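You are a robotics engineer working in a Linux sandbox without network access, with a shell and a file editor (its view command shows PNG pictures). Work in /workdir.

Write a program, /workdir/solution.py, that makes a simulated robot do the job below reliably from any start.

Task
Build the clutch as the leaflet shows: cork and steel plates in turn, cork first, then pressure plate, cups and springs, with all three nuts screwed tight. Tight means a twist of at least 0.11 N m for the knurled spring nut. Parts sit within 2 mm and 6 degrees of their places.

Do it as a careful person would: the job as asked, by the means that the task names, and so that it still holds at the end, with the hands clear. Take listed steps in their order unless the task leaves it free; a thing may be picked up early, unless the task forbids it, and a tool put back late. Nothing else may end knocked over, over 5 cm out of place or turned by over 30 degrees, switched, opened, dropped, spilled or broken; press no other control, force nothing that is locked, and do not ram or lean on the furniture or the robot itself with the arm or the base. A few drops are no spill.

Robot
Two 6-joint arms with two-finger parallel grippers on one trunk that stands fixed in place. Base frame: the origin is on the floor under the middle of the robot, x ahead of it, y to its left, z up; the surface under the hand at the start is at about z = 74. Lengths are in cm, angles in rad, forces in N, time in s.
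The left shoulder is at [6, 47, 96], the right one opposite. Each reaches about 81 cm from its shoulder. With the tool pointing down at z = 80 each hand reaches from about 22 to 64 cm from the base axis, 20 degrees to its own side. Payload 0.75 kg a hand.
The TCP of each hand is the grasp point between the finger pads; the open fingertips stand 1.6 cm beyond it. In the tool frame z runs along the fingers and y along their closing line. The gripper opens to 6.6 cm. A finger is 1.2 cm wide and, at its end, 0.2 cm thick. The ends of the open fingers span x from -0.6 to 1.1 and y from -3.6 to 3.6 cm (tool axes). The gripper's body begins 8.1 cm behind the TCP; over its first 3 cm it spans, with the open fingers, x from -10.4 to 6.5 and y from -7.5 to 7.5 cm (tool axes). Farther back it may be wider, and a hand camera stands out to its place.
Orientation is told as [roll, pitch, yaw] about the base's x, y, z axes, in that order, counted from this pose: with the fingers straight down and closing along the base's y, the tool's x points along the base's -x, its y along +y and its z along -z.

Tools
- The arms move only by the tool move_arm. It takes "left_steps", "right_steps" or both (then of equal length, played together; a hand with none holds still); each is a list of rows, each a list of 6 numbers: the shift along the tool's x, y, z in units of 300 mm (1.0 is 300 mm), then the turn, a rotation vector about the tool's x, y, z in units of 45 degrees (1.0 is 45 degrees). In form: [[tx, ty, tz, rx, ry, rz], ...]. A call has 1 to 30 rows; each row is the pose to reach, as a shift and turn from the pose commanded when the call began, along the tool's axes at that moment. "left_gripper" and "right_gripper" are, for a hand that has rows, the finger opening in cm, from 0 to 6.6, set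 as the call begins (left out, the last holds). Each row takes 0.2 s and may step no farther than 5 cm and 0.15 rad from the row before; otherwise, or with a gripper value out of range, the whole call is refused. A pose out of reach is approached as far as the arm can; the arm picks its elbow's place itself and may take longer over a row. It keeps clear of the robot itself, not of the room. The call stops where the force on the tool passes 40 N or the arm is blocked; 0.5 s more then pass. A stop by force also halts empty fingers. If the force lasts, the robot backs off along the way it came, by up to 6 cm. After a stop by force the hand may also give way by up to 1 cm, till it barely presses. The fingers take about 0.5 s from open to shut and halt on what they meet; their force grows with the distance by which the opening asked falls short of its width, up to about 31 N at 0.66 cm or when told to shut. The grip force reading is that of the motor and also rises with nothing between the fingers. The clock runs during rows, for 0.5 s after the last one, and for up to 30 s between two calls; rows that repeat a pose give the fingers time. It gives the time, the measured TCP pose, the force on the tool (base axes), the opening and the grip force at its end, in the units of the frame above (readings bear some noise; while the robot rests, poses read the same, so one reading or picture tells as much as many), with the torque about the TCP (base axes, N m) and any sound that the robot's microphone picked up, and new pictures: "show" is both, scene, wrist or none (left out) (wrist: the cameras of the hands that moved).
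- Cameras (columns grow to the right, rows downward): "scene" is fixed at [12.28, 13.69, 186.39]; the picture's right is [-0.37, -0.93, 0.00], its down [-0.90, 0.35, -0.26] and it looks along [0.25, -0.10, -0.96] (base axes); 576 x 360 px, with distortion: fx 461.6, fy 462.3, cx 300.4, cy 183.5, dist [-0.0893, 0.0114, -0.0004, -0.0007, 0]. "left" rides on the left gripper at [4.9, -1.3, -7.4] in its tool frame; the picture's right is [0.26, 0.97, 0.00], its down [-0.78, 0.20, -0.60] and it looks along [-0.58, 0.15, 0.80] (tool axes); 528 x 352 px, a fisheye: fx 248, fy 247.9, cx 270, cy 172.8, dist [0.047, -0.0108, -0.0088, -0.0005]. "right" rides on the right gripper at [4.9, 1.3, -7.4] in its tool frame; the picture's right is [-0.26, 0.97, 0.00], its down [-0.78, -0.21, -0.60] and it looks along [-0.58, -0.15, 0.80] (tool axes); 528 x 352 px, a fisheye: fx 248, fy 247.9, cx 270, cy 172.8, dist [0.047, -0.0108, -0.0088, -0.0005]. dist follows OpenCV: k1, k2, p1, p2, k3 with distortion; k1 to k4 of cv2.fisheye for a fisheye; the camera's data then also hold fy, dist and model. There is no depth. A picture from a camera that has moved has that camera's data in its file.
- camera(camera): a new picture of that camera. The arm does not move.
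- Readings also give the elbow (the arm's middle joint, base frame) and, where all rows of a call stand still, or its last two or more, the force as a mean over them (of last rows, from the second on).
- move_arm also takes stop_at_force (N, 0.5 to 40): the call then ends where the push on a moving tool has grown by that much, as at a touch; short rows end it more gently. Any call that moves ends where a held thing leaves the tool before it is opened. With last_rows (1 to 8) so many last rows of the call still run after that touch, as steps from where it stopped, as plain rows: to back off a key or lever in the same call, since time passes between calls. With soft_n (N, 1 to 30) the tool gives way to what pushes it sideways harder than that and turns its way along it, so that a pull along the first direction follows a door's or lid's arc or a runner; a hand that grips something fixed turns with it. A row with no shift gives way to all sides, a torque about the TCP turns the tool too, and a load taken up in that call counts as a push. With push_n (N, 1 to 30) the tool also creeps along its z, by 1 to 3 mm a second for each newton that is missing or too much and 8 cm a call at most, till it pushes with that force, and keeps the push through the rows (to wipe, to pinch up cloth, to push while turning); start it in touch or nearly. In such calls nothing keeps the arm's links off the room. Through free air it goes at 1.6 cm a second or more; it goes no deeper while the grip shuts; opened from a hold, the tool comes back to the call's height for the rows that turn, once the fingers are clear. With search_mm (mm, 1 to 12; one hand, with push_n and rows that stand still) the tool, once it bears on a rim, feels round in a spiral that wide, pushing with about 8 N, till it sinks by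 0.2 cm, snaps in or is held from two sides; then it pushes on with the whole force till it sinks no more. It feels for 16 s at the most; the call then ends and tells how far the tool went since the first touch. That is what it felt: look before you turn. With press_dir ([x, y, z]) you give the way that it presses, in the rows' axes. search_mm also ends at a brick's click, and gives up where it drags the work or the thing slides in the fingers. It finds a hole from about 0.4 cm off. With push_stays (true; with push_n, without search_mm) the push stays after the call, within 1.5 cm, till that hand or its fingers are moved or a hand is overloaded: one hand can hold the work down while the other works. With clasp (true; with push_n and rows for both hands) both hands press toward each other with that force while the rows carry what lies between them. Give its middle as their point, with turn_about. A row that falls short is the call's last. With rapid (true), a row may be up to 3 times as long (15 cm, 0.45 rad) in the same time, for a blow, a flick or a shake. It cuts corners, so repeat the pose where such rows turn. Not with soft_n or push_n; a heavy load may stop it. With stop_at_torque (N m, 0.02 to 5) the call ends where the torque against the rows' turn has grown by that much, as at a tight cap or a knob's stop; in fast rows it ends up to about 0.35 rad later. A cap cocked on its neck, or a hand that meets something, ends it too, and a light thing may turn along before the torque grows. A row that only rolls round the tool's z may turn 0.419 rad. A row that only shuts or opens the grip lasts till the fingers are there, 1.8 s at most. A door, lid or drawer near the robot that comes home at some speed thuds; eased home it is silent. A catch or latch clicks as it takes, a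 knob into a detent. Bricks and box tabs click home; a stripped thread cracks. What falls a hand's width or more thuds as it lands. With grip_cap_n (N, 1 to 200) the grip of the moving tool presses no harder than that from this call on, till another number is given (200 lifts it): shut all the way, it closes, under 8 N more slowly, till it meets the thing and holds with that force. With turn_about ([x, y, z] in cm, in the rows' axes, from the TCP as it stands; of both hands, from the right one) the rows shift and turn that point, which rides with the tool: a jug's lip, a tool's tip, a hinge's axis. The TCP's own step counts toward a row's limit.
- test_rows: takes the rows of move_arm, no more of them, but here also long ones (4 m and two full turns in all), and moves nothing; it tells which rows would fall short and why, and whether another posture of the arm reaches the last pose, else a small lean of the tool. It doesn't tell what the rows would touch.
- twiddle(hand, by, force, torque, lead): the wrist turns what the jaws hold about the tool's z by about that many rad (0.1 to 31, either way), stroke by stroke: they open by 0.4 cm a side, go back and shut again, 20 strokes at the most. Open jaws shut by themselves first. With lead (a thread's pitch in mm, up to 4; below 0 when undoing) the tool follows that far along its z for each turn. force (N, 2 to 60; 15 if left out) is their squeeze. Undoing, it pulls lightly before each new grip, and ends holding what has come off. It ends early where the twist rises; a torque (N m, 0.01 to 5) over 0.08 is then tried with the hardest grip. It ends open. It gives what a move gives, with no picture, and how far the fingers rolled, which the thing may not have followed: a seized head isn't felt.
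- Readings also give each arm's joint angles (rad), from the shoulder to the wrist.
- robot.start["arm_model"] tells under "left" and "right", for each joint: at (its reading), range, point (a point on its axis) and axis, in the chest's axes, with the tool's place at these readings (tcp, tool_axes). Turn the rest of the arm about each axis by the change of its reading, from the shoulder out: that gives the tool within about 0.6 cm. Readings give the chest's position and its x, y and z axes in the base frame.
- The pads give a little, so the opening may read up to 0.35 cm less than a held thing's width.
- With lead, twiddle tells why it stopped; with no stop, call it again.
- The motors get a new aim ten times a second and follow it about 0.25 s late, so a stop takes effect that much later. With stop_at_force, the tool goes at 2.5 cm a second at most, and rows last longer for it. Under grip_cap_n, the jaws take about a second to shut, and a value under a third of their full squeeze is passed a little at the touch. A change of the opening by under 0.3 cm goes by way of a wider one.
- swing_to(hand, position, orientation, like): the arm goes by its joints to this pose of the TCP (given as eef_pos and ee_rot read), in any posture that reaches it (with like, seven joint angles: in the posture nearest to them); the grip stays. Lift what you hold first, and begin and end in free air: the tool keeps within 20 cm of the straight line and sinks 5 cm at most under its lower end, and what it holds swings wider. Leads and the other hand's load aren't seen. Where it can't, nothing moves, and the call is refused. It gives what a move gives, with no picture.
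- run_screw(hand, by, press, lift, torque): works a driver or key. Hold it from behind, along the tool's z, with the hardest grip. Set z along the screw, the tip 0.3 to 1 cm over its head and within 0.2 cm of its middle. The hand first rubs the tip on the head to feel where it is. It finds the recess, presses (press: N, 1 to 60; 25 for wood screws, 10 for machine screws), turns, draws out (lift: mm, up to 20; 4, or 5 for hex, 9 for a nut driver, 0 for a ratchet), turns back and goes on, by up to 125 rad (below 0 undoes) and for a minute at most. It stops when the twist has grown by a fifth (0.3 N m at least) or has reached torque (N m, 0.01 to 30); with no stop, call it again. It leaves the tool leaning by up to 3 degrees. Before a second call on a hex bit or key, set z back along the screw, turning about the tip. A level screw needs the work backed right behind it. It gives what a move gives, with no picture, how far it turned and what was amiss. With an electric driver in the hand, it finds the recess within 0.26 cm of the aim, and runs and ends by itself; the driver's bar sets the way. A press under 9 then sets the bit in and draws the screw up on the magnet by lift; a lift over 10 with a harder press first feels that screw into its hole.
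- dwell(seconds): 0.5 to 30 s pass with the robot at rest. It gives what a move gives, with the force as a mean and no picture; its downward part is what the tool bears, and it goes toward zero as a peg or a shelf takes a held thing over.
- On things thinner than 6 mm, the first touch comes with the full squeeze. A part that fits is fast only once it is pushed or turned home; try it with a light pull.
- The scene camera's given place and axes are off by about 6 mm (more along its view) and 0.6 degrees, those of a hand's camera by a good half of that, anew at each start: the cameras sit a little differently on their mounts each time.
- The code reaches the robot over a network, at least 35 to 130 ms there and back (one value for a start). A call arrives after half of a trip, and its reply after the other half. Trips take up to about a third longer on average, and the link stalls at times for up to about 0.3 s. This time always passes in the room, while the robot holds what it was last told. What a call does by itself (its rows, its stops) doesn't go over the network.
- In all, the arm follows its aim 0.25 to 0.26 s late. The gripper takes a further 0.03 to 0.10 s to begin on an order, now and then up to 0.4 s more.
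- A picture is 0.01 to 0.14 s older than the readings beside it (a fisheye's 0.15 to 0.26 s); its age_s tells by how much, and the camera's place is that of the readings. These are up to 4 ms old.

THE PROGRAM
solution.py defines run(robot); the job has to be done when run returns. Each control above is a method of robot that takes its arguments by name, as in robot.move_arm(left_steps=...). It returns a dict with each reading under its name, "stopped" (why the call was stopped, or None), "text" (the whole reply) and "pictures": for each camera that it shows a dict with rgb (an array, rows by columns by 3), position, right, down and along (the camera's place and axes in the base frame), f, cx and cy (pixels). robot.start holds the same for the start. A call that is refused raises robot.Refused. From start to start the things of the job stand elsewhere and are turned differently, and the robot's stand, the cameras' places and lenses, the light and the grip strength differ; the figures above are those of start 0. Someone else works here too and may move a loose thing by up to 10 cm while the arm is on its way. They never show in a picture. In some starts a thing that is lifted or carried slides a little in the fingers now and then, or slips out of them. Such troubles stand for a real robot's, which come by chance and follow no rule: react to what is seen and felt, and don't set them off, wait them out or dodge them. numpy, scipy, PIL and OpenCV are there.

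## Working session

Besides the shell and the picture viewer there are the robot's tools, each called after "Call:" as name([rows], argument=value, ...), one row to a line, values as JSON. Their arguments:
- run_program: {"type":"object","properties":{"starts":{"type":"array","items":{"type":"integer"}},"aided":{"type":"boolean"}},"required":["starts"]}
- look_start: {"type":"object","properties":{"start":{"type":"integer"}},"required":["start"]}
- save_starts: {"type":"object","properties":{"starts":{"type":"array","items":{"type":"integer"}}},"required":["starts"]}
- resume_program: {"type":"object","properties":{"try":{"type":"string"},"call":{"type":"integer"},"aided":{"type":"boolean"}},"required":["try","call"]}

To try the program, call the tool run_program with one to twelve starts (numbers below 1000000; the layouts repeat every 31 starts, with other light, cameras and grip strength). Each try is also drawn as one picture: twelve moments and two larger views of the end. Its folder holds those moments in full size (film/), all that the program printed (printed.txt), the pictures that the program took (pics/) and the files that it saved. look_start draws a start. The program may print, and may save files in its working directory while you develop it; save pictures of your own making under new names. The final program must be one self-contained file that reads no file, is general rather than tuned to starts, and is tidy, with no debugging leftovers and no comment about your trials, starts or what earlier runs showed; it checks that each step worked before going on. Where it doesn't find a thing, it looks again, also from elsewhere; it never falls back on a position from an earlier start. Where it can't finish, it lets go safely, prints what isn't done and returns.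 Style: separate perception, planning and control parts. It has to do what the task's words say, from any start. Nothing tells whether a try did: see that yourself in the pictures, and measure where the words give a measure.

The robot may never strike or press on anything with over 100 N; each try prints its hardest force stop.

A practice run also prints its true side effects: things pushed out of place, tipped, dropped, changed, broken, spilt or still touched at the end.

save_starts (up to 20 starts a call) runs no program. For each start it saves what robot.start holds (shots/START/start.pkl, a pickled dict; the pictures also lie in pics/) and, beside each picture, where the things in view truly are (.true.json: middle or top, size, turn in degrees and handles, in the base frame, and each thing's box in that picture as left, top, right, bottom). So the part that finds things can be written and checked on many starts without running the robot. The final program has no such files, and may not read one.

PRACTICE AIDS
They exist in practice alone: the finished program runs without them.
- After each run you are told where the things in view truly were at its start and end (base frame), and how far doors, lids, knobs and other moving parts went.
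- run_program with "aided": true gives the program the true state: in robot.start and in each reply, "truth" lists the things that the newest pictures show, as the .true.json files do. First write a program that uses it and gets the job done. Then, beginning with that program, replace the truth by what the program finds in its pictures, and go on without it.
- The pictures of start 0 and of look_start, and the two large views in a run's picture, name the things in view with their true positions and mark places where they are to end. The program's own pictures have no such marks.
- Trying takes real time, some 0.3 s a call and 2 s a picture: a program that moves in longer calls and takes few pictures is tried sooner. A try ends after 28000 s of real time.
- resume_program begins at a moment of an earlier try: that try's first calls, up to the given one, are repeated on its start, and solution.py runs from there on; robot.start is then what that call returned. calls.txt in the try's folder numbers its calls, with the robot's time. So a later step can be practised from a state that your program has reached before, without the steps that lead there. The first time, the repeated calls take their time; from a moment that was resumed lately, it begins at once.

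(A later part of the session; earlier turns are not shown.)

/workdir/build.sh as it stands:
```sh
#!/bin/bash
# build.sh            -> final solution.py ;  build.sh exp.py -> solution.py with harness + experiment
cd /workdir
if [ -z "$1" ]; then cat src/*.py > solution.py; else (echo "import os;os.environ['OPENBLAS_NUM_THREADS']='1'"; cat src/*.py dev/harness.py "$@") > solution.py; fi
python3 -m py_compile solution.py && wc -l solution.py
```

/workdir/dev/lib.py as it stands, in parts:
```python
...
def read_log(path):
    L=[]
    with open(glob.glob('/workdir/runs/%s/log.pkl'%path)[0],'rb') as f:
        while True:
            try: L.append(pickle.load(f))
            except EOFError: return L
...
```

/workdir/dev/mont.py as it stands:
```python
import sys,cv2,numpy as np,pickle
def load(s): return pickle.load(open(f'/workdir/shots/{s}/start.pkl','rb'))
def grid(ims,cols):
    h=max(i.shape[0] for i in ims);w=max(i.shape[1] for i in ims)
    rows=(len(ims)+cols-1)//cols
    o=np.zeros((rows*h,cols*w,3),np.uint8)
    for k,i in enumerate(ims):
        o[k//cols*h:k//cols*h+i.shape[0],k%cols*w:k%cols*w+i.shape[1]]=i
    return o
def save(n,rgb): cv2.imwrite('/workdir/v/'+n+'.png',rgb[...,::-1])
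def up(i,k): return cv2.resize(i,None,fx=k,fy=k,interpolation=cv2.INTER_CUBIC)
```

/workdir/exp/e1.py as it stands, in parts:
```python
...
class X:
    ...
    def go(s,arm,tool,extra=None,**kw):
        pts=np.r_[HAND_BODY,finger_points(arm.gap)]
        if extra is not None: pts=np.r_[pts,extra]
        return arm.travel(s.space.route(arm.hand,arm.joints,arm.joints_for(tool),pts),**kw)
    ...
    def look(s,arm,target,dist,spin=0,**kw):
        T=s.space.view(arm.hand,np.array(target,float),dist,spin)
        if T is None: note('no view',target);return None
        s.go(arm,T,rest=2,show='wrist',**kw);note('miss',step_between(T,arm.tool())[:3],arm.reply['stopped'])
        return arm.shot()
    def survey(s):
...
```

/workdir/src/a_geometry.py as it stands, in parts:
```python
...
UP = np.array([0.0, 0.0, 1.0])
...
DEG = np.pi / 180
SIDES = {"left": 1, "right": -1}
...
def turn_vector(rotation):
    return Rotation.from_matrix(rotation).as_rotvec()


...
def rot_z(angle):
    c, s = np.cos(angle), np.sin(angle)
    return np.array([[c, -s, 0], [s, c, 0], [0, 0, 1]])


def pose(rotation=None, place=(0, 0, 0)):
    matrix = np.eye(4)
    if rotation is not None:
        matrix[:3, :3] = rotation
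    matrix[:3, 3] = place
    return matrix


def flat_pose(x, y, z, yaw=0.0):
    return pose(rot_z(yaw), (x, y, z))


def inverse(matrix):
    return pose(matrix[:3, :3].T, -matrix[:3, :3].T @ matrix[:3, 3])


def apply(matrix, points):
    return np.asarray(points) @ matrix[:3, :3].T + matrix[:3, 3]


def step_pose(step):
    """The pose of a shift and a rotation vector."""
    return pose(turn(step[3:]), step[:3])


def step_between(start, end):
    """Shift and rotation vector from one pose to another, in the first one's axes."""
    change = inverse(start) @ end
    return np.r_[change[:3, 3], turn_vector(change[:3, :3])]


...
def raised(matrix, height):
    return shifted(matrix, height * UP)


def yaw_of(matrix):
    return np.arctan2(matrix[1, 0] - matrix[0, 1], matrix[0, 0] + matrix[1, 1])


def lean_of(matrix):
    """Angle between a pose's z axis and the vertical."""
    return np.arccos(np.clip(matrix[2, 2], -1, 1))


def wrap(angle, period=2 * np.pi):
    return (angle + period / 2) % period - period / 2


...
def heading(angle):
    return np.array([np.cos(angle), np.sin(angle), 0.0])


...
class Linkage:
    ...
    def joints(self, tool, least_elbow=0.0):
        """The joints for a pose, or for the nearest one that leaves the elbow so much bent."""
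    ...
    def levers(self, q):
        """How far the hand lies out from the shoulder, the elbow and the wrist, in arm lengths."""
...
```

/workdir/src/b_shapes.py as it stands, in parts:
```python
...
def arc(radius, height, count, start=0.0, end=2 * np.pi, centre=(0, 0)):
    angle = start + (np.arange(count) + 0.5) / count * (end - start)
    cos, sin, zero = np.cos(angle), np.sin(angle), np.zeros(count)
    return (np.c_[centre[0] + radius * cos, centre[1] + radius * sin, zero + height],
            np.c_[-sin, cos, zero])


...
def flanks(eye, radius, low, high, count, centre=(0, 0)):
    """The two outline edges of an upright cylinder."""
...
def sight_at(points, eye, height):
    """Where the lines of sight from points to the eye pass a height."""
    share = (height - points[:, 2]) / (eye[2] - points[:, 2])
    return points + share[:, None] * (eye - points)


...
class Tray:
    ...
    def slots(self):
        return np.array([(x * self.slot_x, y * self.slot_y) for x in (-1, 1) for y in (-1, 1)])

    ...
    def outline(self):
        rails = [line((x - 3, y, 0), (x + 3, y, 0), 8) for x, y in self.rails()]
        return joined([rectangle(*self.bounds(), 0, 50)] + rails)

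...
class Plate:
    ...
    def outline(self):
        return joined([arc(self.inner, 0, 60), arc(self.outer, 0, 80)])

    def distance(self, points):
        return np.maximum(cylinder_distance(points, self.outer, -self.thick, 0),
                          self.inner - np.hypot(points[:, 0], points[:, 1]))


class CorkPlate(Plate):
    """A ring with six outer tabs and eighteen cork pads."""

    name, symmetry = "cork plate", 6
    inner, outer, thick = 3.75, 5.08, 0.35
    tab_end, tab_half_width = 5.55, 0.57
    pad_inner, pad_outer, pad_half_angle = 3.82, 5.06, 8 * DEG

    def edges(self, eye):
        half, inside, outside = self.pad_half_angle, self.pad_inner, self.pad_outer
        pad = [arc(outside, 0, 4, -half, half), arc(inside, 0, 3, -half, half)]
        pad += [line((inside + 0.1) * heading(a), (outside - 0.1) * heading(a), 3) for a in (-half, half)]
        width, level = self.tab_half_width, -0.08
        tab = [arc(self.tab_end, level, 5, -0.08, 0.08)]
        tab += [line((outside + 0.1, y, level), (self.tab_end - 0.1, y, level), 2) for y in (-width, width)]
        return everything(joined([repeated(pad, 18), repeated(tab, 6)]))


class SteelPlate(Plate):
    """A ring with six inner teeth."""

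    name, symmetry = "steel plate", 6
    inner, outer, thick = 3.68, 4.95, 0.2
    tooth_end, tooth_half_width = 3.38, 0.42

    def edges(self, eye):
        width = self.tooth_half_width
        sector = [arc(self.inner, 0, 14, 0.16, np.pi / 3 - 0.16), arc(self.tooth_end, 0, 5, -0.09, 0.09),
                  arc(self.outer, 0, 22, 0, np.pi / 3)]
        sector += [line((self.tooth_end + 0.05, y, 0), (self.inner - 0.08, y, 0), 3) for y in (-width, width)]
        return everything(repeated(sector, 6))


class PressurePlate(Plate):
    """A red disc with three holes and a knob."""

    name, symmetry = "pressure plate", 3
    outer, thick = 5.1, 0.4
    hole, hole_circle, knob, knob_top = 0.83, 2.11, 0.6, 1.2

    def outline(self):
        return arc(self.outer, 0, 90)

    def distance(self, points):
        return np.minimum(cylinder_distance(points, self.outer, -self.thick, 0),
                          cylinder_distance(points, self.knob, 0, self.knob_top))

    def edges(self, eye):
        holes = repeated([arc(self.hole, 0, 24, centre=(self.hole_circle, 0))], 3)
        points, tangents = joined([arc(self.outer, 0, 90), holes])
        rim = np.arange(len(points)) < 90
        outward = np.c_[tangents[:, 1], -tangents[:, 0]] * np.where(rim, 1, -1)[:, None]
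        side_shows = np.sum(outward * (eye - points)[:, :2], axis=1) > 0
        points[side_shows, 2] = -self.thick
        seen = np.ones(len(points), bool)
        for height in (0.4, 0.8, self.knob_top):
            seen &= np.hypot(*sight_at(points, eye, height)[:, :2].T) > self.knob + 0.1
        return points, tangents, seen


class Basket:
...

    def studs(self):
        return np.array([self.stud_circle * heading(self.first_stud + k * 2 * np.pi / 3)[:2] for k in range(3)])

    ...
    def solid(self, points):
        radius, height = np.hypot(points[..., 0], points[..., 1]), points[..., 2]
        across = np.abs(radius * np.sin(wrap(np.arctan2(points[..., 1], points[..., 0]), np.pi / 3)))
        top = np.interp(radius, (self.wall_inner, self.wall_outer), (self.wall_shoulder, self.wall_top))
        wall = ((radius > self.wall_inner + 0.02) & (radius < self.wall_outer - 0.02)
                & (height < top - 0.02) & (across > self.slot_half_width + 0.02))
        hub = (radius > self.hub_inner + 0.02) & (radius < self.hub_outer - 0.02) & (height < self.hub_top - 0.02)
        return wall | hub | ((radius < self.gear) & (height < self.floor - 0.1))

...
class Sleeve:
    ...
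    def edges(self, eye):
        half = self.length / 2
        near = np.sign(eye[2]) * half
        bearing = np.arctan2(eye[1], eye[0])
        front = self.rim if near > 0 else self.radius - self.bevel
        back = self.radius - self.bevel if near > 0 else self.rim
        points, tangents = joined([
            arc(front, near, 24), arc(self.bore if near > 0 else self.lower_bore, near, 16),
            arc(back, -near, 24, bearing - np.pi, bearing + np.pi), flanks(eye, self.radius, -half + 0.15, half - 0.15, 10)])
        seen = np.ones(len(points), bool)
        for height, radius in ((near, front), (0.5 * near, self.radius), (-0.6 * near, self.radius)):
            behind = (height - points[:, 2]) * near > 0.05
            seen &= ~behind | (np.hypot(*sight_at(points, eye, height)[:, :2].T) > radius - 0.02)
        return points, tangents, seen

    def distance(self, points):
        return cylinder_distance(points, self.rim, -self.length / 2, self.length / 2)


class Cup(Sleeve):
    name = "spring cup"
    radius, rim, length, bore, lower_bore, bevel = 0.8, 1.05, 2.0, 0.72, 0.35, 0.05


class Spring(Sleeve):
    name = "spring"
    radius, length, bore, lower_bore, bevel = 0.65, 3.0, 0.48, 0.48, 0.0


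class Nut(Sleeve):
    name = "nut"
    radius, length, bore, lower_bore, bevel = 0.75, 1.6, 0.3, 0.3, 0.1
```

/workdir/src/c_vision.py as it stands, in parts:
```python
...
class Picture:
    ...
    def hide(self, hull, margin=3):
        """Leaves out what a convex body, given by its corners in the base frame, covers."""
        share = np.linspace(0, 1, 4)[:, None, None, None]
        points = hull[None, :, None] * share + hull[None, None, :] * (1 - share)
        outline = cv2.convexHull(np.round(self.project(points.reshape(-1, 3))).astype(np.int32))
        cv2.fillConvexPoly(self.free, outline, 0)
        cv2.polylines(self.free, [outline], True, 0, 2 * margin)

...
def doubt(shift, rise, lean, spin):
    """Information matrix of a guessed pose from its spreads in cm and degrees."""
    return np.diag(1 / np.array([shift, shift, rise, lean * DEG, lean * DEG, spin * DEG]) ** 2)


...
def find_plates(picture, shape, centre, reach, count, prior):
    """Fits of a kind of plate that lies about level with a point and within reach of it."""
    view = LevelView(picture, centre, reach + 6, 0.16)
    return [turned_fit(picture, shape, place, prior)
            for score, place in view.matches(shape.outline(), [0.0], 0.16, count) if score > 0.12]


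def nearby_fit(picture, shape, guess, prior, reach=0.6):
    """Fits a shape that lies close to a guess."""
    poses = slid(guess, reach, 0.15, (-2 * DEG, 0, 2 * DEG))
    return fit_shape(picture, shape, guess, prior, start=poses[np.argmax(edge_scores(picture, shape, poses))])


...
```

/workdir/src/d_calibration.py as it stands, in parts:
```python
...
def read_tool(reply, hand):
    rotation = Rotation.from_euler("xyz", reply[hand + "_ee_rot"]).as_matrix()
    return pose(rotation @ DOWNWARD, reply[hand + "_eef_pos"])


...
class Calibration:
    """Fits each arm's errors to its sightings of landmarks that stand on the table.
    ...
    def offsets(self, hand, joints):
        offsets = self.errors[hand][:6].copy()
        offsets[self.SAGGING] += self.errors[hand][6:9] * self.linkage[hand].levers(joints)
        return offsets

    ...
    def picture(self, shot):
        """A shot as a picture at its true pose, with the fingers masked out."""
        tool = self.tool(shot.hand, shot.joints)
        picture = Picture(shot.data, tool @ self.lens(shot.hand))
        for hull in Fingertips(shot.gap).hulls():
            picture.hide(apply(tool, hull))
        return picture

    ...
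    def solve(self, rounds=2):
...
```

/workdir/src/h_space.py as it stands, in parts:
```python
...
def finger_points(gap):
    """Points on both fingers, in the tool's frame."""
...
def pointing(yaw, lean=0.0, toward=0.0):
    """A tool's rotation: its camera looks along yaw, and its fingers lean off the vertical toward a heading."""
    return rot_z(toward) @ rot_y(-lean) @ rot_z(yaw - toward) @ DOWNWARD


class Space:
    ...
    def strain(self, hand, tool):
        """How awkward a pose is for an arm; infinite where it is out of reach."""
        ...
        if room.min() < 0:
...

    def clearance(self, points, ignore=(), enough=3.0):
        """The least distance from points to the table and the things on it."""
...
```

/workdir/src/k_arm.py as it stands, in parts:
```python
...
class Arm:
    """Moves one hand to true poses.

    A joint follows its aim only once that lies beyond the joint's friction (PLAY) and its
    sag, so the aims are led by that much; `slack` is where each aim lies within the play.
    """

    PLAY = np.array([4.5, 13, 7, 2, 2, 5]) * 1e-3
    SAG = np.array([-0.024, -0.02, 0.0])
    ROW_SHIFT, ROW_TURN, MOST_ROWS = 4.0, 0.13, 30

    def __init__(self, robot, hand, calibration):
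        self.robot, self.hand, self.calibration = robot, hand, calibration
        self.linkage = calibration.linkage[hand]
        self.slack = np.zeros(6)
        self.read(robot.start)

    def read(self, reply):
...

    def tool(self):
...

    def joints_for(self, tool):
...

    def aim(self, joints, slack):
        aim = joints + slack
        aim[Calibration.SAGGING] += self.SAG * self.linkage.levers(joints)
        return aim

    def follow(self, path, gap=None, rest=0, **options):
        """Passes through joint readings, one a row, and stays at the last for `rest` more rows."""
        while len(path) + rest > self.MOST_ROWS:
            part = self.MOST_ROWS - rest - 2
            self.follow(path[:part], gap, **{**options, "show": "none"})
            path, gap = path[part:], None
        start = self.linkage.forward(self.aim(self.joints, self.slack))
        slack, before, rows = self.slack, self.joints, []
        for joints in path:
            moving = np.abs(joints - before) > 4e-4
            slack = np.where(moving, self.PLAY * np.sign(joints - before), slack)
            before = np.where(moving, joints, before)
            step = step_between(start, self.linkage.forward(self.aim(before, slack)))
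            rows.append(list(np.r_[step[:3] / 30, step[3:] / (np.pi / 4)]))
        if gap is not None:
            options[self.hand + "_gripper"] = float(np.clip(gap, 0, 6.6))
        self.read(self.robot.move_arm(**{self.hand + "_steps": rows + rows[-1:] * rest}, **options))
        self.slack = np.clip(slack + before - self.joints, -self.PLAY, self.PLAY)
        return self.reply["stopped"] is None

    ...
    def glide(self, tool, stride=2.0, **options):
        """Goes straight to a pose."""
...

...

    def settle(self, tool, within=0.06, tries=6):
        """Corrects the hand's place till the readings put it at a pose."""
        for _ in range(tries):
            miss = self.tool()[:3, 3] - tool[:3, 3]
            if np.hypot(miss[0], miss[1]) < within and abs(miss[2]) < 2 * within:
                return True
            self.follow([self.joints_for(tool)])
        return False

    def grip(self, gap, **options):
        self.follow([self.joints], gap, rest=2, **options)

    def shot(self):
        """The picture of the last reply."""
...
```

```bash
cd /workdir/dev; cat > t12.py <<'E'
from lib import *
rows=[]
for run in ('007_start5','007_start7','009_start11'):
    L=read_log(run);S=L[0][2];cal=Calibration(S)
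    cmd={h:read_tool(S,h) for h in SIDES};q0={h:cal.linkage[h].joints(cmd[h]) for h in SIDES};ok={h:True for h in SIDES}
    for n,kw,r in L[1:]:
        if not isinstance(r,dict): continue
        for h in SIDES:
            if h+'_steps' not in kw: continue
            lk=cal.linkage[h];R=np.array(kw[h+'_steps'])*np.r_[[30]*3,[np.pi/4]*3]
            Q=np.array([lk.joints(cmd[h])]+[lk.joints(cmd[h]@step_pose(x)) for x in R])
            cmd[h]=cmd[h]@step_pose(R[-1]);q=lk.joints(read_tool(r,h))
            if r['stopped']: ok[h]=False
            if not ok[h]: continue
            d=[]
            for j in range(6):
                x=Q[:,j]-Q[-1,j];k=np.flatnonzero(np.abs(x)>.05)
                d.append(-np.sign(x[k[-1]]) if len(k) and (np.abs(np.diff(np.sign(np.diff(x[k[-1]:])[np.abs(np.diff(x[k[-1]:]))>2e-3]))).sum()==0) else 0)
            rows.append((run+h,Q[-1]-q,np.array(d),lk.levers(q)))
for key in sorted({r[0] for r in rows}):
    print(key)
    for j,l in ((0,0),(1,0),(2,1),(3,2),(4,2),(5,2)):
        s=''
        for sg in (1,-1):
            X=np.array([(r[3][l],r[1][j]*1e3) for r in rows if r[0]==key and r[2][j]==sg])
            if len(X)<4: s+=' '*45;continue
            if j in(1,2):
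                p=np.polyfit(X[:,0],X[:,1],1);s+='%+d n%2d  %6.1f %+6.1f*lev (%.2f) rms %.1f    '%(sg,len(X),p[1],p[0],X[:,0].mean(),(np.polyval(p,X[:,0])-X[:,1]).std())
            else: s+='%+d n%2d  %6.1f rms %.1f                       '%(sg,len(X),X[:,1].mean(),X[:,1].std())
        print('  q%d'%(j+1),s)
E
python3 t12.py
```

```text
007_start5left
  q1 +1 n 8     0.4 rms 3.8                       -1 n 6    -4.4 rms 1.0                       
  q2 +1 n12    -1.7  +13.9*lev (0.72) rms 9.1    -1 n 9     7.0  -32.7*lev (0.56) rms 2.1    
  q3 +1 n 9    13.0  -22.0*lev (0.40) rms 3.2    -1 n 8    15.7  -51.5*lev (0.44) rms 3.7    
  q4                                                                                           
  q5 +1 n 9    -1.0 rms 11.1                       -1 n 9     0.3 rms 4.7                       
  q6 +1 n10     2.3 rms 7.3                       -1 n10   -21.0 rms 24.2                       
007_start5right
  q1 +1 n 5     4.1 rms 1.1                       -1 n10    -4.5 rms 4.4                       
  q2 +1 n 6    37.9  -41.1*lev (0.85) rms 2.2    -1 n 8    -7.5  -13.3*lev (0.61) rms 2.3    
  q3 +1 n 9    -1.5  +23.9*lev (0.48) rms 8.5    -1 n 6    -7.8  +11.8*lev (0.48) rms 5.5    
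  q4                                                                                           
  q5 +1 n 8    -1.2 rms 5.7                       -1 n 7    -6.1 rms 9.8                       
  q6 +1 n 8     7.1 rms 3.6                       -1 n 7    -1.4 rms 5.7                       
007_start7left
  q1 +1 n 7     2.5 rms 3.0                       -1 n 5    -3.9 rms 2.2                       
  q2 +1 n 9    14.6  -15.5*lev (0.85) rms 4.6    -1 n 6    -3.4  -19.4*lev (0.71) rms 3.9    
  q3 +1 n 7    24.5  -46.8*lev (0.45) rms 7.3    -1 n 7   -34.9  +58.2*lev (0.51) rms 2.9    
  q4                                                                                           
  q5 +1 n 4    -2.4 rms 4.9                       -1 n10    -5.1 rms 6.5                       
  q6 +1 n10     2.1 rms 3.0                       -1 n10    -9.2 rms 5.1                       
007_start7right
  q1 +1 n 5     4.8 rms 2.2                       -1 n 8    -1.6 rms 2.8                       
  q2 +1 n 7    12.7  -19.2*lev (0.95) rms 6.4    -1 n 9    11.3  -50.6*lev (0.73) rms 4.5    
  q3 +1 n 9   -77.1 +181.9*lev (0.49) rms 12.2    -1 n 6   100.1 -180.1*lev (0.53) rms 11.1    
  q4                                                                                           
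  q5 +1 n 4    -2.1 rms 10.9                       -1 n 8   -10.4 rms 8.1                       
  q6 +1 n 7     7.4 rms 5.1                       -1 n 6    -0.7 rms 4.8                       
009_start11left
  q1 +1 n 5     3.1 rms 1.3                       -1 n 4    -3.9 rms 2.0                       
  q2 +1 n 6    15.3  -18.8*lev (0.76) rms 1.7    -1 n 5    14.2  -48.5*lev (0.58) rms 1.3    
  q3 +1 n 5    -0.5  +15.2*lev (0.47) rms 3.6    -1 n 6   -24.5  +46.1*lev (0.46) rms 2.2    
  q4                                                                                           
  q5 +1 n 5    -0.8 rms 2.5                       -1 n 5    -4.5 rms 2.4                       
  q6 +1 n 6     4.5 rms 2.9                       -1 n 5    -9.3 rms 5.3                       
009_start11right
  q1                                              -1 n 6     0.4 rms 5.6                       
  q2 +1 n 4    54.0  -54.8*lev (0.87) rms 3.6    -1 n 4    -2.2  -17.6*lev (0.60) rms 0.9    
  q3 +1 n 4    44.9  -88.7*lev (0.48) rms 3.3    -1 n 4  -103.3 +189.0*lev (0.50) rms 3.1    
  q4                                                                                           
  q5 +1 n 4    -0.1 rms 4.2                       -1 n 6    -1.6 rms 4.2                       
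  q6 +1 n 5    10.2 rms 8.0                       -1 n 5     0.1 rms 8.2                       
```

```bash
cd /workdir; python3 - <<'E'
import re
p='src/b_shapes.py';s=open(p).read()
s=s.replace("""    tab_end, tab_half_width = 5.55, 0.57
    pad_inner, pad_outer, pad_half_angle = 3.82, 5.06, 8 * DEG""","""    tab_end, tab_half_width = 5.56, 0.585
    pad_inner, pad_outer, pad_half_angle = 3.76, 5.04, 8 * DEG""")
s=s.replace("""    inner, outer, thick = 3.68, 4.95, 0.2
    tooth_end, tooth_half_width = 3.38, 0.42""","""    inner, outer, thick = 3.61, 4.955, 0.2
    tooth_end, tooth_half_width = 3.31, 0.4""")
s=s.replace("""    outer, thick = 5.1, 0.4
    hole, hole_circle, knob, knob_top = 0.83, 2.11, 0.6, 1.2
""","""    outer, thick = 5.1, 0.38
    hole, hole_circle, knob, knob_top = 0.84, 2.11, 0.6, 1.2
""")
s=s.replace("""                          self.inner - np.hypot(points[:, 0], points[:, 1]))
""","""                          self.inner - np.hypot(points[:, 0], points[:, 1]))

    def hulls(self):
        for start in np.arange(12) * np.pi / 6:
            yield np.array([radius * heading(start + k * np.pi / 12) - depth * UP for k in range(3)
                            for radius in (self.hollow, self.extent) for depth in (0, self.thick)])
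""")
s=s.replace("""    pad_inner, pad_outer, pad_half_angle = 3.76, 5.04, 8 * DEG
""","""    pad_inner, pad_outer, pad_half_angle = 3.76, 5.04, 8 * DEG
    hollow, extent = inner, 5.3
""")
s=s.replace("""    tooth_end, tooth_half_width = 3.31, 0.4
""","""    tooth_end, tooth_half_width = 3.31, 0.4
    hollow, extent = 3.45, outer
""")
s=s.replace("""0.84, 2.11, 0.6, 1.2
""","""0.84, 2.11, 0.6, 1.2
    hollow, extent = 0.0, outer
""")
s=s.replace("""    def studs(self):
        return np.array([self.stud_circle""","""    def __init__(self):
        self.level, self.covered = self.floor, False

    def studs(self):
        return np.array([self.stud_circle""")
s=s.replace("""        return wall | hub | ((radius < self.gear) & (height < self.floor - 0.1))""",
"""        pack = (radius < self.wall_outer) & (radius > self.hub_outer * (not self.covered)) & (height < self.level)
        return wall | hub | pack | ((radius < self.gear) & (height < self.floor - 0.1))""")
s=s.replace("""            behind = (height - points[:, 2]) * near > 0.05
            seen &= ~behind | (np.hypot(*sight_at(points, eye, height)[:, :2].T) > radius - 0.02)
        return points, tangents, seen
""","""            behind = (height - points[:, 2]) * near > 0.05
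            seen &= ~behind | (np.hypot(*sight_at(points, eye, height)[:, :2].T) > radius - 0.02)
        return points, tangents, seen

    def hulls(self):
        yield np.r_[arc(self.rim, self.length / 2, 8)[0], arc(self.radius, -self.length / 2, 8)[0]]
""")
s=s.replace("""        back = self.radius - self.bevel if near > 0 else self.rim
""","""        back = self.radius if near > 0 else self.rim
""")
s=s.replace("""arc(back, -near, 24, bearing - np.pi, bearing + np.pi), flanks(eye, self.radius, -half + 0.15, half - 0.15, 10)])""",
"""arc(back, np.sign(near) * (self.bevel - half), 24, bearing - np.pi, bearing + np.pi),
            flanks(eye, self.radius, -half + 0.15, half - 0.15, 10)])""")
s=s.replace("0.8, 1.05, 2.0, 0.72, 0.35, 0.05","0.81, 1.05, 2.0, 0.73, 0.35, 0.05")
s=s.replace("0.65, 3.0, 0.48, 0.48, 0.0","0.62, 3.0, 0.5, 0.5, 0.0")
s=s.replace("0.75, 1.6, 0.3, 0.3, 0.1","0.74, 1.6, 0.33, 0.33, 0.08")
open(p,'w').write(s)

p='src/k_arm.py';s=open(p).read()
s=s.replace("""    PLAY = np.array([4.5, 13, 7, 2, 2, 5]) * 1e-3
    SAG = np.array([-0.024, -0.02, 0.0])""","""    PLAY = np.array([4.0, 5.0, 6.0, 2.0, 2.0, 5.0]) * 1e-3
    LOADED_PLAY = np.array([0.0, 0.011, 0.0, 0.0, 0.0, 0.0])
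    SAG = np.array([-0.022, -0.02, 0.0])""")
s=s.replace("""    def aim(self, joints, slack):""","""    def play(self, joints):
        return self.PLAY + self.LOADED_PLAY * self.linkage.levers(joints)[0]

    def aim(self, joints, slack):""")
s=s.replace("self.PLAY * np.sign(joints - before)","self.play(joints) * np.sign(joints - before)")
s=s.replace("-self.PLAY, self.PLAY)","-self.play(before), self.play(before))")
i=s.index("    def settle(");j=s.index("    def grip(")
s=s[:i]+'''    def miss(self, tool, point):
        """How far a point that rides with the tool is from where a pose would put it, and the turn about the vertical."""
        return self.miss_at(self.joints, tool, point)

    def miss_at(self, joints, tool, point):
        now = self.calibration.tool(self.hand, joints)
        return np.r_[apply(tool, point) - apply(now, point), turn_vector(tool[:3, :3] @ now[:3, :3].T)[2]]

    def edge(self, tool, point, stride=1.0, **options):
        """Brings a riding point to its place: the height by the arm, the rest by the wrist, which has little play."""
        rise = self.miss(tool, point)[2]
        joints = self.joints_for(raised(self.tool(), rise)) if abs(rise) > 0.12 else self.joints.copy()
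        for _ in range(2):
            axes, pivots = (rows[3:] for rows in self.linkage.axes(joints + self.calibration.offsets(self.hand, joints)))
            answer = np.c_[np.cross(axes, apply(tool, point) - pivots)[:, :2], axes[:, 2]].T
            joints[3:] += np.linalg.solve(answer, self.miss_at(joints, tool, point)[[0, 1, 3]])
        count = 1 + int(max(abs(rise) / stride, np.abs(joints - self.joints).max() / self.ROW_TURN))
        return self.follow(np.linspace(self.joints, joints, count + 1)[1:], **options)

    def settle(self, tool, point, within=0.05, tries=4):
        """Corrects the hand till the readings put a riding point over its place."""
        for _ in range(tries):
            miss = self.miss(tool, point)
            if np.hypot(miss[0], miss[1]) < within and abs(miss[3]) < 0.012:
                return
            self.edge(raised(tool, -miss[2]), point)

'''+s[j:]
open(p,'w').write(s)
E
cat > dev/harness.py <<'E'


# ---- development harness ----
import pickle, time, os, sys, types, glob
np.set_printoptions(suppress=True, linewidth=200, precision=2)
class Logged:
    def __init__(s, robot, n=0):
        s.r = robot; s.Refused = robot.Refused; s.start = robot.start; s.n = n; s.last = robot.start; s.truth = robot.start.get('truth', [])
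        s.f = open('log.pkl', 'wb'); pickle.dump(('start', {}, robot.start), s.f); s.f.flush()
    def __getattr__(s, name):
        if name.startswith('_'): raise AttributeError(name)
        def call(**kw):
            s.n += 1
            try: r = getattr(s.r, name)(**kw)
            except s.Refused as e:
                pickle.dump((name, kw, str(e)), s.f); s.f.flush(); raise
            pickle.dump((name, kw, r), s.f); s.f.flush(); s.last = r
            if r.get('pictures'): s.truth = r.get('truth', [])
            if r.get('stopped'): note('STOPPED', r['stopped'][:150])
            odd = [l for l in r['text'].split('\n') if not l.startswith(('time', 'left_', 'right_', 'chest', 'pictures', 'stopped'))]
            if odd: note('TEXT', ' | '.join(odd)[:400])
            return r
        return call
_notes = open('notes.txt', 'w', buffering=1)
_robot = []
def note(*a): print('[%d]' % (_robot[0].n if _robot else 0), *a, file=_notes)
def logged(robot, n=0):
    _robot[:] = [Logged(robot, n)]; return _robot[0]
def _module():
    m = types.ModuleType(__name__); m.__dict__.update(globals()); sys.modules[__name__] = m
class _P(pickle.Pickler):
    def persistent_id(s, o): return 'robot' if isinstance(o, Logged) else None
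class _U(pickle.Unpickler):
    def persistent_load(s, i): return _robot[0]
    def find_class(s, m, n): return globals()[n] if m == __name__ or m == 'solution' else super().find_class(m, n)
def checkpoint(state, tag=''):
    _module()
    with open('state_%d.pkl' % _robot[0].n, 'wb') as f: _P(f).dump((_robot[0].last['time'], state))
    note('checkpoint', tag)
def restore(robot):
    """the newest checkpoint whose time is that of robot.start"""
    start = os.getcwd().split('_start')[-1]
    for p in sorted(glob.glob('/workdir/runs/*_start%s/state_*.pkl' % start), key=os.path.getmtime)[::-1]:
        if p.startswith(os.getcwd()): continue
        logged(robot, int(p.split('_')[-1][:-4])) if not _robot else None
        with open(p, 'rb') as f: t, state = _U(f).load()
        if abs(t - robot.start['time']) < .3:
            _robot[0].n = int(p.split('_')[-1][:-4]); note('restored', p); return state
    raise RuntimeError('no checkpoint at %s' % robot.start['time'])
E
cat > exp/e4.py <<'E'
def true_near(x,name,place):
    c=[t for t in x.robot.truth if name in t['name']]
    if not c: return None
    t=min(c,key=lambda t:np.linalg.norm(t['centre']-place));return t['centre'],t['yaw'],t['tilt']
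def tell(T): return '%s yaw %.1f lean %.1f'%(T[:3,3].round(2),yaw_of(T)/DEG,lean_of(T)/DEG)
def ring_grasps(shape):
    cork=shape.name=='cork plate';outer=shape.tab_end if cork else shape.outer
    for k in range(6):
        a=k*np.pi/3+(0 if cork else np.pi/6)
        for side in (1,-1):
            R=pointing(a+side*np.pi/2);p=(outer+shape.inner)/2*heading(a)+UP*(-shape.thick-.2)
            yield pose(R,p-R@[.3,0,1.6]),outer-shape.inner
def seat(B,shape,level): return B.pose@flat_pose(0,0,level+shape.thick,0 if shape.name=='cork plate' else np.pi/6)
def held_picture(x,arm,shape,held):
    pic=x.cal.picture(arm.shot());T=arm.tool()
    f=nearby_fit(pic,shape,T@held,doubt(.3,.2,2,3),.3);held=inverse(T)@f.pose
    for h in shape.hulls(): pic.hide(apply(f.pose,h))
    return pic,f,held
def fetch(x,arm,shape,guess):
    sp=x.space;h=arm.hand;opts=[]
    for G,w in ring_grasps(shape):
        T=guess@G;c=sp.clearance(apply(T,finger_points(w+1.2)))
        opts.append((sp.strain(h,T)+(9 if c<.3 else 0)+(0 if inverse(G)[1,3]*SIDES[h]>0 else .3),len(opts),G,w))
    cost,_,G,w=min(opts);note('grasp cost',cost);P=guess;pt=np.array([.3,0,1.3])
    x.go(arm,raised(P@G,5),gap=w+1.2,rest=2,show='wrist')
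    pic=x.cal.picture(arm.shot());f=max(find_plates(pic,shape,P[:3,3],2,2,doubt(.5,.3,1,4)),key=merit)
    P=min((f.pose@pose(rot_z(k*np.pi/3)) for k in range(6)),key=lambda Q:abs(wrap(yaw_of(Q)-yaw_of(guess))));note('seen',tell(P),f.support,true_near(x,shape.name,P[:3,3]))
    P=flat_pose(*P[:3,3],yaw_of(P))
    arm.glide(raised(P@G,2),1,rest=2,show='wrist');note('miss',arm.miss(raised(P@G,2),pt))
    f=nearby_fit(x.cal.picture(arm.shot()),shape,P,doubt(.5,.3,1,4));note('seen',tell(f.pose),f.support);P=flat_pose(*f.pose[:3,3],yaw_of(f.pose))
    arm.edge(raised(P@G,.8),pt);note('miss',arm.miss(raised(P@G,.8),pt))
    arm.edge(P@G,pt);note('miss',arm.miss(P@G,pt));arm.settle(P@G,pt,.08);note('miss',arm.miss(P@G,pt))
    arm.grip(0);note('gap',arm.gap,arm.reply[h+'_finger_force']);held=inverse(arm.tool())@P
    arm.glide(raised(arm.tool(),5),1.5,rest=2,show='wrist')
    pic,f,now=held_picture(x,arm,shape,held);note('held',step_between(held,now)*[1,1,1,57,57,57],f.support,tell(f.pose),true_near(x,shape.name,f.pose[:3,3]))
    return now
def lay(x,arm,shape,held):
    sp=x.space;h=arm.hand;B=x.scene.basket;level=B.shape.level;pt=held[:3,3]
    tip=apply(inverse(held),[.3,0,1.6])[2];low=6.1-tip-shape.thick
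    k=min(range(6),key=lambda k:sp.strain(h,seat(B,shape,9.5)@pose(rot_z(k*np.pi/3))@inverse(held)))
    goal=lambda z: seat(B,shape,z)@pose(rot_z(k*np.pi/3))@inverse(held)
    x.go(arm,goal(12),extra=apply(held,shape.outline()[0][::5]),rest=2,show='wrist')
    for z in (9.5,7.4,None):
        pic,f,now=held_picture(x,arm,shape,held);b=nearby_fit(pic,B.shape,B.pose,doubt(.4,.3,.5,1.5))
        note('held',step_between(held,now)*[1,1,1,57,57,57],'%.2f'%f.support,'basket',step_between(B.pose,b.pose)*[1,1,1,57,57,57],'%.2f %d'%(b.support,b.count))
        note('  ring in basket',tell(inverse(b.pose)@f.pose),true_near(x,shape.name,f.pose[:3,3]),true_near(x,'basket',f.pose[:3,3]))
        held=now;B.pose=b.pose;pt=held[:3,3]
        if z is None: break
        if z>9: arm.glide(goal(z+.8),1);note('miss',arm.miss(goal(z+.8),pt))
        arm.edge(goal(z),pt);note('miss',arm.miss(goal(z),pt));arm.settle(goal(z),pt);note('miss',arm.miss(goal(z),pt))
        arm.follow([arm.joints],show='wrist')
    arm.settle(goal(7.4),pt);note('miss',arm.miss(goal(7.4),pt))
    arm.edge(goal(low),pt,.4);note('miss',arm.miss(goal(low),pt),arm.force);arm.settle(goal(low),pt,.05,2);note('miss',arm.miss(goal(low),pt),arm.force)
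    arm.grip(arm.gap+.6,show='wrist');note(arm.reply['text'][-200:].replace('\n','|'))
    arm.glide(raised(arm.tool(),5),1.5,rest=2,show='wrist')
    pic=x.cal.picture(arm.shot());B.shape.level+=shape.thick;b=nearby_fit(pic,B.shape,B.pose,doubt(.4,.3,.5,1.5));B.pose=b.pose
    f=nearby_fit(pic,shape,seat(B,shape,level),doubt(.3,.5,3,3),.3)
    note('laid',tell(inverse(b.pose)@f.pose),'%.2f'%f.support,true_near(x,shape.name,f.pose[:3,3]),true_near(x,'basket',f.pose[:3,3]))
def run(robot):
    if robot.start['time']>1: x=restore(robot)
    else: robot=logged(robot);x=X(robot);x.survey();checkpoint(x,'survey')
    arm=x.arms['left'];T=x.scene.trays['left']
    for slot in T.shape.slots()[[0,1,2]]:
        c=apply(T.pose,(*slot,2.65));sh=x.look(arm,c,22)
        f=max(find_plates(x.cal.picture(sh),CorkPlate(),c,2,2,doubt(.5,.3,1,4)),key=merit)
        held=fetch(x,arm,CorkPlate(),flat_pose(*f.pose[:3,3],yaw_of(f.pose)));checkpoint(x)
        lay(x,arm,CorkPlate(),held);checkpoint(x)
E
./build.sh exp/e1.py exp/e4.py
```

```text
1349 solution.py
```

Call:
run_program(starts=[11], aided=true)

```text
start 11: the program ran to its end; ended at 175 s after 87 calls; force stops 0; side effects: none; picture: runs/011_start11/film.png
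truly, at the start (base frame, cm): clutch basket middle [46.8, 19.3, 78.3], turned -89.0 degrees; cork plate middle [38.1, 42.2, 76.5], turned -83.0 degrees; steel plate middle [36.5, -7.6, 76.4], turned -99.0 degrees; cork plate middle [51.7, 41.8, 76.5], turned -71.0 degrees; steel plate middle [37.6, -21.4, 76.4], turned -81.0 degrees; cork plate middle [38.5, 56.0, 76.5], turned -98.0 degrees; steel plate middle [51.2, -20.3, 76.4], turned -105.0 degrees; cork plate middle [52.1, 55.6, 76.5], turned -77.0 degrees; pressure plate middle [36.1, -8.2, 77.3], turned -129.0 degrees; spring cup middle [57.9, 31.2, 76.4], turned -151.0 degrees; clutch spring middle [28.6, 31.2, 75.5], turned -101.0 degrees; spring cup middle [35.0, 12.4, 75.0], turned 104.0 degrees; clutch spring middle [58.5, 16.6, 75.5], turned -128.0 degrees; spring cup middle [62.1, 43.9, 75.0], turned 12.0 degrees; clutch spring middle [31.5, 17.5, 75.5], turned -71.0 degrees; knurled spring nut middle [29.2, 24.5, 74.8], turned 99.0 degrees
truly, at the end (base frame, cm): clutch basket middle [46.8, 19.3, 78.3], turned -89.0 degrees; cork plate middle [46.7, 19.3, 78.3], turned -149.0 degrees; steel plate middle [36.5, -7.6, 76.4], turned -99.0 degrees; cork plate middle [46.8, 19.3, 79.0], turned 151.0 degrees; steel plate middle [37.6, -21.4, 76.4], turned -81.0 degrees; cork plate middle [46.7, 19.3, 78.6], turned -149.0 degrees; steel plate middle [51.2, -20.3, 76.4], turned -105.0 degrees; cork plate middle [52.1, 55.6, 76.5], turned -77.0 degrees; pressure plate middle [36.1, -8.2, 77.3], turned -129.0 degrees; spring cup middle [57.9, 31.2, 76.4], turned -151.0 degrees; clutch spring middle [28.6, 31.2, 75.5], turned -101.0 degrees; spring cup middle [35.0, 12.4, 75.0], turned 104.0 degrees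; clutch spring middle [58.5, 16.6, 75.5], turned -128.0 degrees; spring cup middle [62.1, 43.9, 75.0], turned 12.0 degrees; clutch spring middle [31.5, 17.5, 75.5], turned -71.0 degrees; knurled spring nut middle [29.2, 24.5, 74.8], turned 99.0 degrees
```

```bash
cd /workdir/runs/011_start11; sed -n '/checkpoint survey/,$p' notes.txt | cut -c1-260; grep -c . calls.txt; sed -n 20,24p calls.txt | cut -c1-200
```

```text
[20] checkpoint survey
[21] TEXT left joints allow a turn about the tool's z of: [2.967, -2.967]
[21] miss [0.14 0.14 0.3 ] None
[21] grasp cost 9.005681636445505
[22] TEXT left joints allow a turn about the tool's z of: [3.491, -2.618]
[22] seen [38.63 42.   76.65] yaw -23.2 lean 0.2 0.7318783829314927 ([38.1, 42.2, 76.5], -83.0, 0)
[23] TEXT left joints allow a turn about the tool's z of: [3.491, -2.618]
[23] miss [ 0.08 -0.05  0.17 -0.  ]
[23] seen [38.62 42.   76.71] yaw -23.3 lean 0.2 0.6955026078139368
[24] TEXT left joints allow a turn about the tool's z of: [3.491, -2.618]
[24] miss [ 0.09 -0.03  0.15 -0.01]
[25] TEXT left joints allow a turn about the tool's z of: [3.491, -2.618]
[25] miss [ 0.07 -0.03  0.11  0.  ]
[25] miss [ 0.07 -0.03  0.11  0.  ]
[26] TEXT left joints allow a turn about the tool's z of: [3.491, -2.618]
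[26] gap 1.69 33.3
[27] TEXT left joints allow a turn about the tool's z of: [3.491, -2.618]
[27] held [-0.11 -0.01  0.02  0.2   0.07  0.86] 0.6597360208607628 [38.52 42.03 81.56] yaw -22.7 lean 0.2 ([38.0, 42.3, 81.3], -82.0, 0)
[27] checkpoint 
[28] TEXT left joints allow a turn about the tool's z of: [2.618, -3.316]
[28] held [-0.05  0.01 -0.05  0.17 -0.09  0.94] 0.67 basket [-0.05  0.08  0.06 -0.21 -0.26  0.01] 0.65 257
[28]   ring in basket [-0.05 -0.23 12.18] yaw 0.8 lean 0.4 ([46.6, 19.3, 85.9], -149.0, 0) ([46.8, 19.3, 78.3], -89.0, 0)
[29] TEXT left joints allow a turn about the tool's z of: [2.618, -3.316]
[29] miss [ 0.02  0.18 -0.16  0.  ]
[30] TEXT left joints allow a turn about the tool's z of: [2.618, -3.316]
[30] miss [-0.02 -0.11  0.07 -0.  ]
[31] TEXT left joints allow a turn about the tool's z of: [2.618, -3.316]
[32] TEXT left joints allow a turn about the tool's z of: [2.618, -3.316]
[32] miss [-0.04  0.01  0.19  0.  ]
[33] TEXT left joints allow a turn about the tool's z of: [2.618, -3.316]
[33] held [ 0.    0.   -0.01  0.07 -0.07 -0.04] 0.70 basket [ 0.02  0.    0.07 -0.   -0.1  -0.05] 0.61 224
[33]   ring in basket [-0.   -0.05  9.42] yaw -0.1 lean 0.0 ([46.8, 19.3, 83.3], -149.0, 1) ([46.8, 19.3, 78.3], -89.0, 0)
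[34] TEXT left joints allow a turn about the tool's z of: [2.618, -3.316]
[34] miss [ 0.07 -0.1   0.02 -0.  ]
[35] TEXT left joints allow a turn about the tool's z of: [2.618, -3.316]
[36] TEXT left joints allow a turn about the tool's z of: [2.618, -3.316]
[36] miss [-0.01  0.04  0.2   0.  ]
[37] TEXT left joints allow a turn about the tool's z of: [2.618, -3.316]
[37] held [ 0.    0.01  0.   -0.02 -0.01  0.04] 0.71 basket [ 0.01  0.    0.01 -0.25 -0.21 -0.06] 0.59 180
[37]   ring in basket [ 0.05 -0.01  7.51] yaw -0.2 lean 0.3 ([46.8, 19.2, 81.3], -150.0, 1) ([46.8, 19.3, 78.3], -89.0, 0)
[38] TEXT left joints allow a turn about the tool's z of: [2.618, -3.316]
[39] TEXT left joints allow a turn about the tool's z of: [2.618, -3.316]
[40] TEXT left joints allow a turn about the tool's z of: [2.618, -3.316]
[41] TEXT left joints allow a turn about the tool's z of: [2.618, -3.316]
[41] miss [-0.06  0.09  0.35  0.  ]
[42] TEXT left joints allow a turn about the tool's z of: [2.618, -3.316]
[42] miss [-0.04  0.03 -0.11 -0.  ] [ 1.7 -1.3  4. ]
[42] miss [-0.04  0.03 -0.11 -0.  ] [ 1.7 -1.3  4. ]
[43] TEXT left joints allow a turn about the tool's z of: [2.618, -3.316]
[43] |right_elbow: [2.57, -46.85, 126.26]|left joints allow a turn about the tool's z of: [2.618, -3.316]|chest position: [-0.01, 0.01, 96.0]|chest axes: [[1.0, 0.0, 0.0], [0.0, 1.0, 0.0], [0.0, 0.0, 1.0]]
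[44] TEXT left joints allow a turn about the tool's z of: [2.618, -3.316]
[44] laid [-0.   -0.08  4.46] yaw 0.2 lean 0.5 0.58 ([46.7, 19.3, 78.3], -149.0, 0) ([46.8, 19.3, 78.3], -89.0, 0)
[44] checkpoint 
[45] TEXT left joints allow a turn about the tool's z of: [2.967, -2.967]
[45] miss [ 0.03  0.08 -0.18] None
[45] grasp cost 9.00164893883071
[46] TEXT left joints allow a turn about the tool's z of: [2.793, -3.316]
[46] seen [39.19 55.79 76.64] yaw 21.8 lean 0.2 0.7182350572188777 ([38.5, 56.0, 76.5], -98.0, 0)
[47] TEXT left joints allow a turn about the tool's z of: [2.793, -3.142]
[47] miss [-0.02  0.12  0.02 -0.  ]
[47] seen [39.19 55.81 76.67] yaw 21.8 lean 0.1 0.6899151423239512
[48] TEXT left joints allow a turn about the tool's z of: [2.793, -3.142]
[48] miss [ 0.08  0.06  0.03 -0.  ]
[49] TEXT left joints allow a turn about the tool's z of: [2.793, -3.142]
[49] miss [ 0.   -0.04  0.09 -0.  ]
[49] miss [ 0.   -0.04  0.09 -0.  ]
[50] TEXT left joints allow a turn about the tool's z of: [2.793, -3.142]
[50] gap 1.71 33.1
[51] TEXT left joints allow a turn about the tool's z of: [2.793, -3.142]
[51] held [-0.06 -0.    0.01 -0.03 -0.27  0.16] 0.695263613972257 [39.05 55.74 81.7 ] yaw 21.7 lean 0.1 ([38.4, 56.0, 81.5], -97.0, 0)
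[51] checkpoint 
[52] TEXT left joints allow a turn about the tool's z of: [2.618, -3.316]
[52] held [ 0.03  0.03 -0.04  0.36 -0.04  0.34] 0.70 basket [-0.01 -0.   -0.02 -0.01  0.03  0.02] 0.63 254
[52]   ring in basket [ 0.08 -0.3  12.07] yaw 60.0 lean 0.4 ([46.5, 19.2, 85.8], -149.0, 0) ([46.8, 19.3, 78.3], -89.0, 0)
[53] TEXT left joints allow a turn about the tool's z of: [2.618, -3.316]
[53] miss [ 0.02  0.32 -0.2   0.01]
[54] TEXT left joints allow a turn about the tool's z of: [2.618, -3.316]
[54] miss [ 0.01 -0.02  0.06 -0.  ]
[54] miss [ 0.01 -0.02  0.06 -0.  ]
[55] TEXT left joints allow a turn about the tool's z of: [2.618, -3.316]
[55] held [-0.   -0.   -0.   -0.08 -0.03 -0.04] 0.70 basket [-0.01  0.01  0.05  0.05 -0.08 -0.06] 0.61 224
[55]   ring in basket [-0.   -0.01  9.72] yaw 60.1 lean 0.8 ([46.8, 19.3, 83.5], -149.0, 0) ([46.8, 19.3, 78.3], -89.0, 0)
[56] TEXT left joints allow a turn about the tool's z of: [2.618, -3.316]
[56] miss [-0.01 -0.01  0.16  0.  ]
[56] miss [-0.01 -0.01  0.16  0.  ]
[57] TEXT left joints allow a turn about the tool's z of: [2.618, -3.316]
[57] held [ 0.01  0.01 -0.    0.08 -0.04  0.08] 0.73 basket [ 0.02 -0.02  0.   -0.28 -0.05 -0.03] 0.59 179
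[57]   ring in basket [-0.03  0.01  7.57] yaw 60.1 lean 1.2 ([46.8, 19.3, 81.4], -149.0, 1) ([46.8, 19.3, 78.3], -89.0, 0)
[57] miss [-0.01 -0.03  0.18 -0.  ]
[58] TEXT left joints allow a turn about the tool's z of: [2.618, -3.316]
[58] miss [ 0.06  0.    0.17 -0.  ] [ 0.1 -1.4  1.1]
[59] TEXT left joints allow a turn about the tool's z of: [2.618, -3.316]
[60] TEXT left joints allow a turn about the tool's z of: [2.618, -3.316]
[60] miss [ 0.11 -0.    0.4  -0.  ] [-1.9  0.1  0.2]
[61] TEXT left joints allow a turn about the tool's z of: [2.618, -3.316]
[61] elbow: [2.52, -46.85, 126.54]|left joints allow a turn about the tool's z of: [2.618, -3.316]|chest position: [-0.02, 0.01, 96.0]|chest axes: [[1.0, 0.0, 0.0001], [0.0, 1.0, 0.0], [-0.0001, 0.0, 1.0]]
[62] TEXT left joints allow a turn about the tool's z of: [2.618, -3.316]
[62] laid [-0.01 -0.05  4.77] yaw 0.2 lean 0.6 0.65 ([46.7, 19.3, 78.6], -149.0, 0) ([46.8, 19.3, 78.3], -89.0, 0)
[62] checkpoint 
[63] TEXT left joints allow a turn about the tool's z of: [2.967, -2.967]
[63] miss [-0.05  0.35 -0.07] None
[63] grasp cost 0.07058407210023715
[64] TEXT left joints allow a turn about the tool's z of: [4.538, -1.396]
[64] seen [52.22 41.47 76.72] yaw -11.4 lean 0.2 0.7116680996896749 ([51.7, 41.8, 76.5], -71.0, 0)
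[65] TEXT left joints allow a turn about the tool's z of: [4.538, -1.396]
[65] miss [ 0.06 -0.26  0.09 -0.01]
[65] seen [52.22 41.45 76.74] yaw -11.3 lean 0.2 0.682057041646895
[66] TEXT left joints allow a turn about the tool's z of: [4.538, -1.396]
[66] miss [ 0.06 -0.01  0.14  0.  ]
[67] TEXT left joints allow a turn about the tool's z of: [4.538, -1.396]
[67] miss [ 0.07 -0.01  0.13  0.  ]
[67] miss [ 0.07 -0.01  0.13  0.  ]
[68] TEXT left joints allow a turn about the tool's z of: [4.538, -1.396]
[68] gap 1.68 32.6
[69] TEXT left joints allow a turn about the tool's z of: [4.538, -1.396]
[69] held [-0.07  0.01  0.05 -0.15  0.2  -0.06] 0.6339175571659443 [52.03 41.44 81.61] yaw -11.5 lean 0.7 ([51.5, 41.8, 81.3], -71.0, 1)
[69] checkpoint 
[70] TEXT left joints allow a turn about the tool's z of: [2.618, -3.316]
[70] held [-0.03  0.   -0.03  0.01  0.13  0.15] 0.68 basket [-0.05 -0.   -0.01  0.06  0.14 -0.12] 0.63 234
[70]   ring in basket [-0.18  0.24 12.21] yaw -59.8 lean 0.5 ([47.0, 19.5, 86.0], 151.0, 0) ([46.8, 19.3, 78.3], -89.0, 0)
[71] TEXT left joints allow a turn about the tool's z of: [2.618, -3.316]
[71] miss [ 0.01 -0.04  0.14 -0.  ]
[72] TEXT left joints allow a turn about the tool's z of: [2.618, -3.316]
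[72] miss [0.06 0.02 0.25 0.  ]
[73] TEXT left joints allow a turn about the tool's z of: [2.618, -3.316]
[74] TEXT left joints allow a turn about the tool's z of: [2.618, -3.316]
[75] TEXT left joints allow a turn about the tool's z of: [2.618, -3.316]
[76] TEXT left joints allow a turn about the tool's z of: [2.618, -3.316]
[76] miss [0.06 0.   0.56 0.  ]
[77] TEXT left joints allow a turn about the tool's z of: [2.618, -3.316]
[77] held [-0.   -0.   -0.    0.09  0.05  0.04] 0.71 basket [ 0.06 -0.01  0.04 -0.08 -0.08  0.11] 0.60 210
[77]   ring in basket [-0.05 -0.08  9.22] yaw -60.2 lean 0.4 ([46.7, 19.3, 83.1], 150.0, 0) ([46.8, 19.3, 78.3], -89.0, 0)
[78] TEXT left joints allow a turn about the tool's z of: [2.618, -3.316]
[78] miss [ 0.11 -0.05  0.3   0.  ]
[79] TEXT left joints allow a turn about the tool's z of: [2.618, -3.316]
[80] TEXT left joints allow a turn about the tool's z of: [2.618, -3.316]
[81] TEXT left joints allow a turn about the tool's z of: [2.618, -3.316]
[81] miss [ 0.    0.03  0.39 -0.  ]
[82] TEXT left joints allow a turn about the tool's z of: [2.618, -3.316]
[82] held [-0.01  0.    0.    0.02  0.04  0.04] 0.69 basket [-0.03  0.03  0.01 -0.21 -0.15 -0.14] 0.59 175
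[82]   ring in basket [ 0.06 -0.06  7.35] yaw -59.8 lean 0.6 ([46.8, 19.2, 81.2], 151.0, 1) ([46.8, 19.3, 78.3], -89.0, 0)
[83] TEXT left joints allow a turn about the tool's z of: [2.618, -3.316]
[84] TEXT left joints allow a turn about the tool's z of: [2.618, -3.316]
[84] miss [0.01 0.02 0.43 0.01]
[85] TEXT left joints allow a turn about the tool's z of: [2.618, -3.316]
[85] miss [ 0.01  0.    0.01 -0.  ] [ 0.5 -0.1  3. ]
[85] miss [ 0.01  0.    0.01 -0.  ] [ 0.5 -0.1  3. ]
[86] TEXT left joints allow a turn about the tool's z of: [2.618, -3.316]
[86] |right_elbow: [2.69, -46.48, 126.18]|left joints allow a turn about the tool's z of: [2.618, -3.316]|chest position: [-0.01, 0.01, 96.0]|chest axes: [[1.0, 0.0, 0.0], [0.0, 1.0, 0.0], [0.0, 0.0, 1.0]]
[87] TEXT left joints allow a turn about the tool's z of: [2.618, -3.316]
[87] laid [-0.01 -0.08  5.23] yaw -0.3 lean 0.3 0.60 ([46.8, 19.3, 79.0], 151.0, 0) ([46.8, 19.3, 78.3], -89.0, 0)
[87] checkpoint 
87
20 81.3 s move_arm
21 83.9 s move_arm
22 86.1 s move_arm
23 88.1 s move_arm
24 89.0 s move_arm
```

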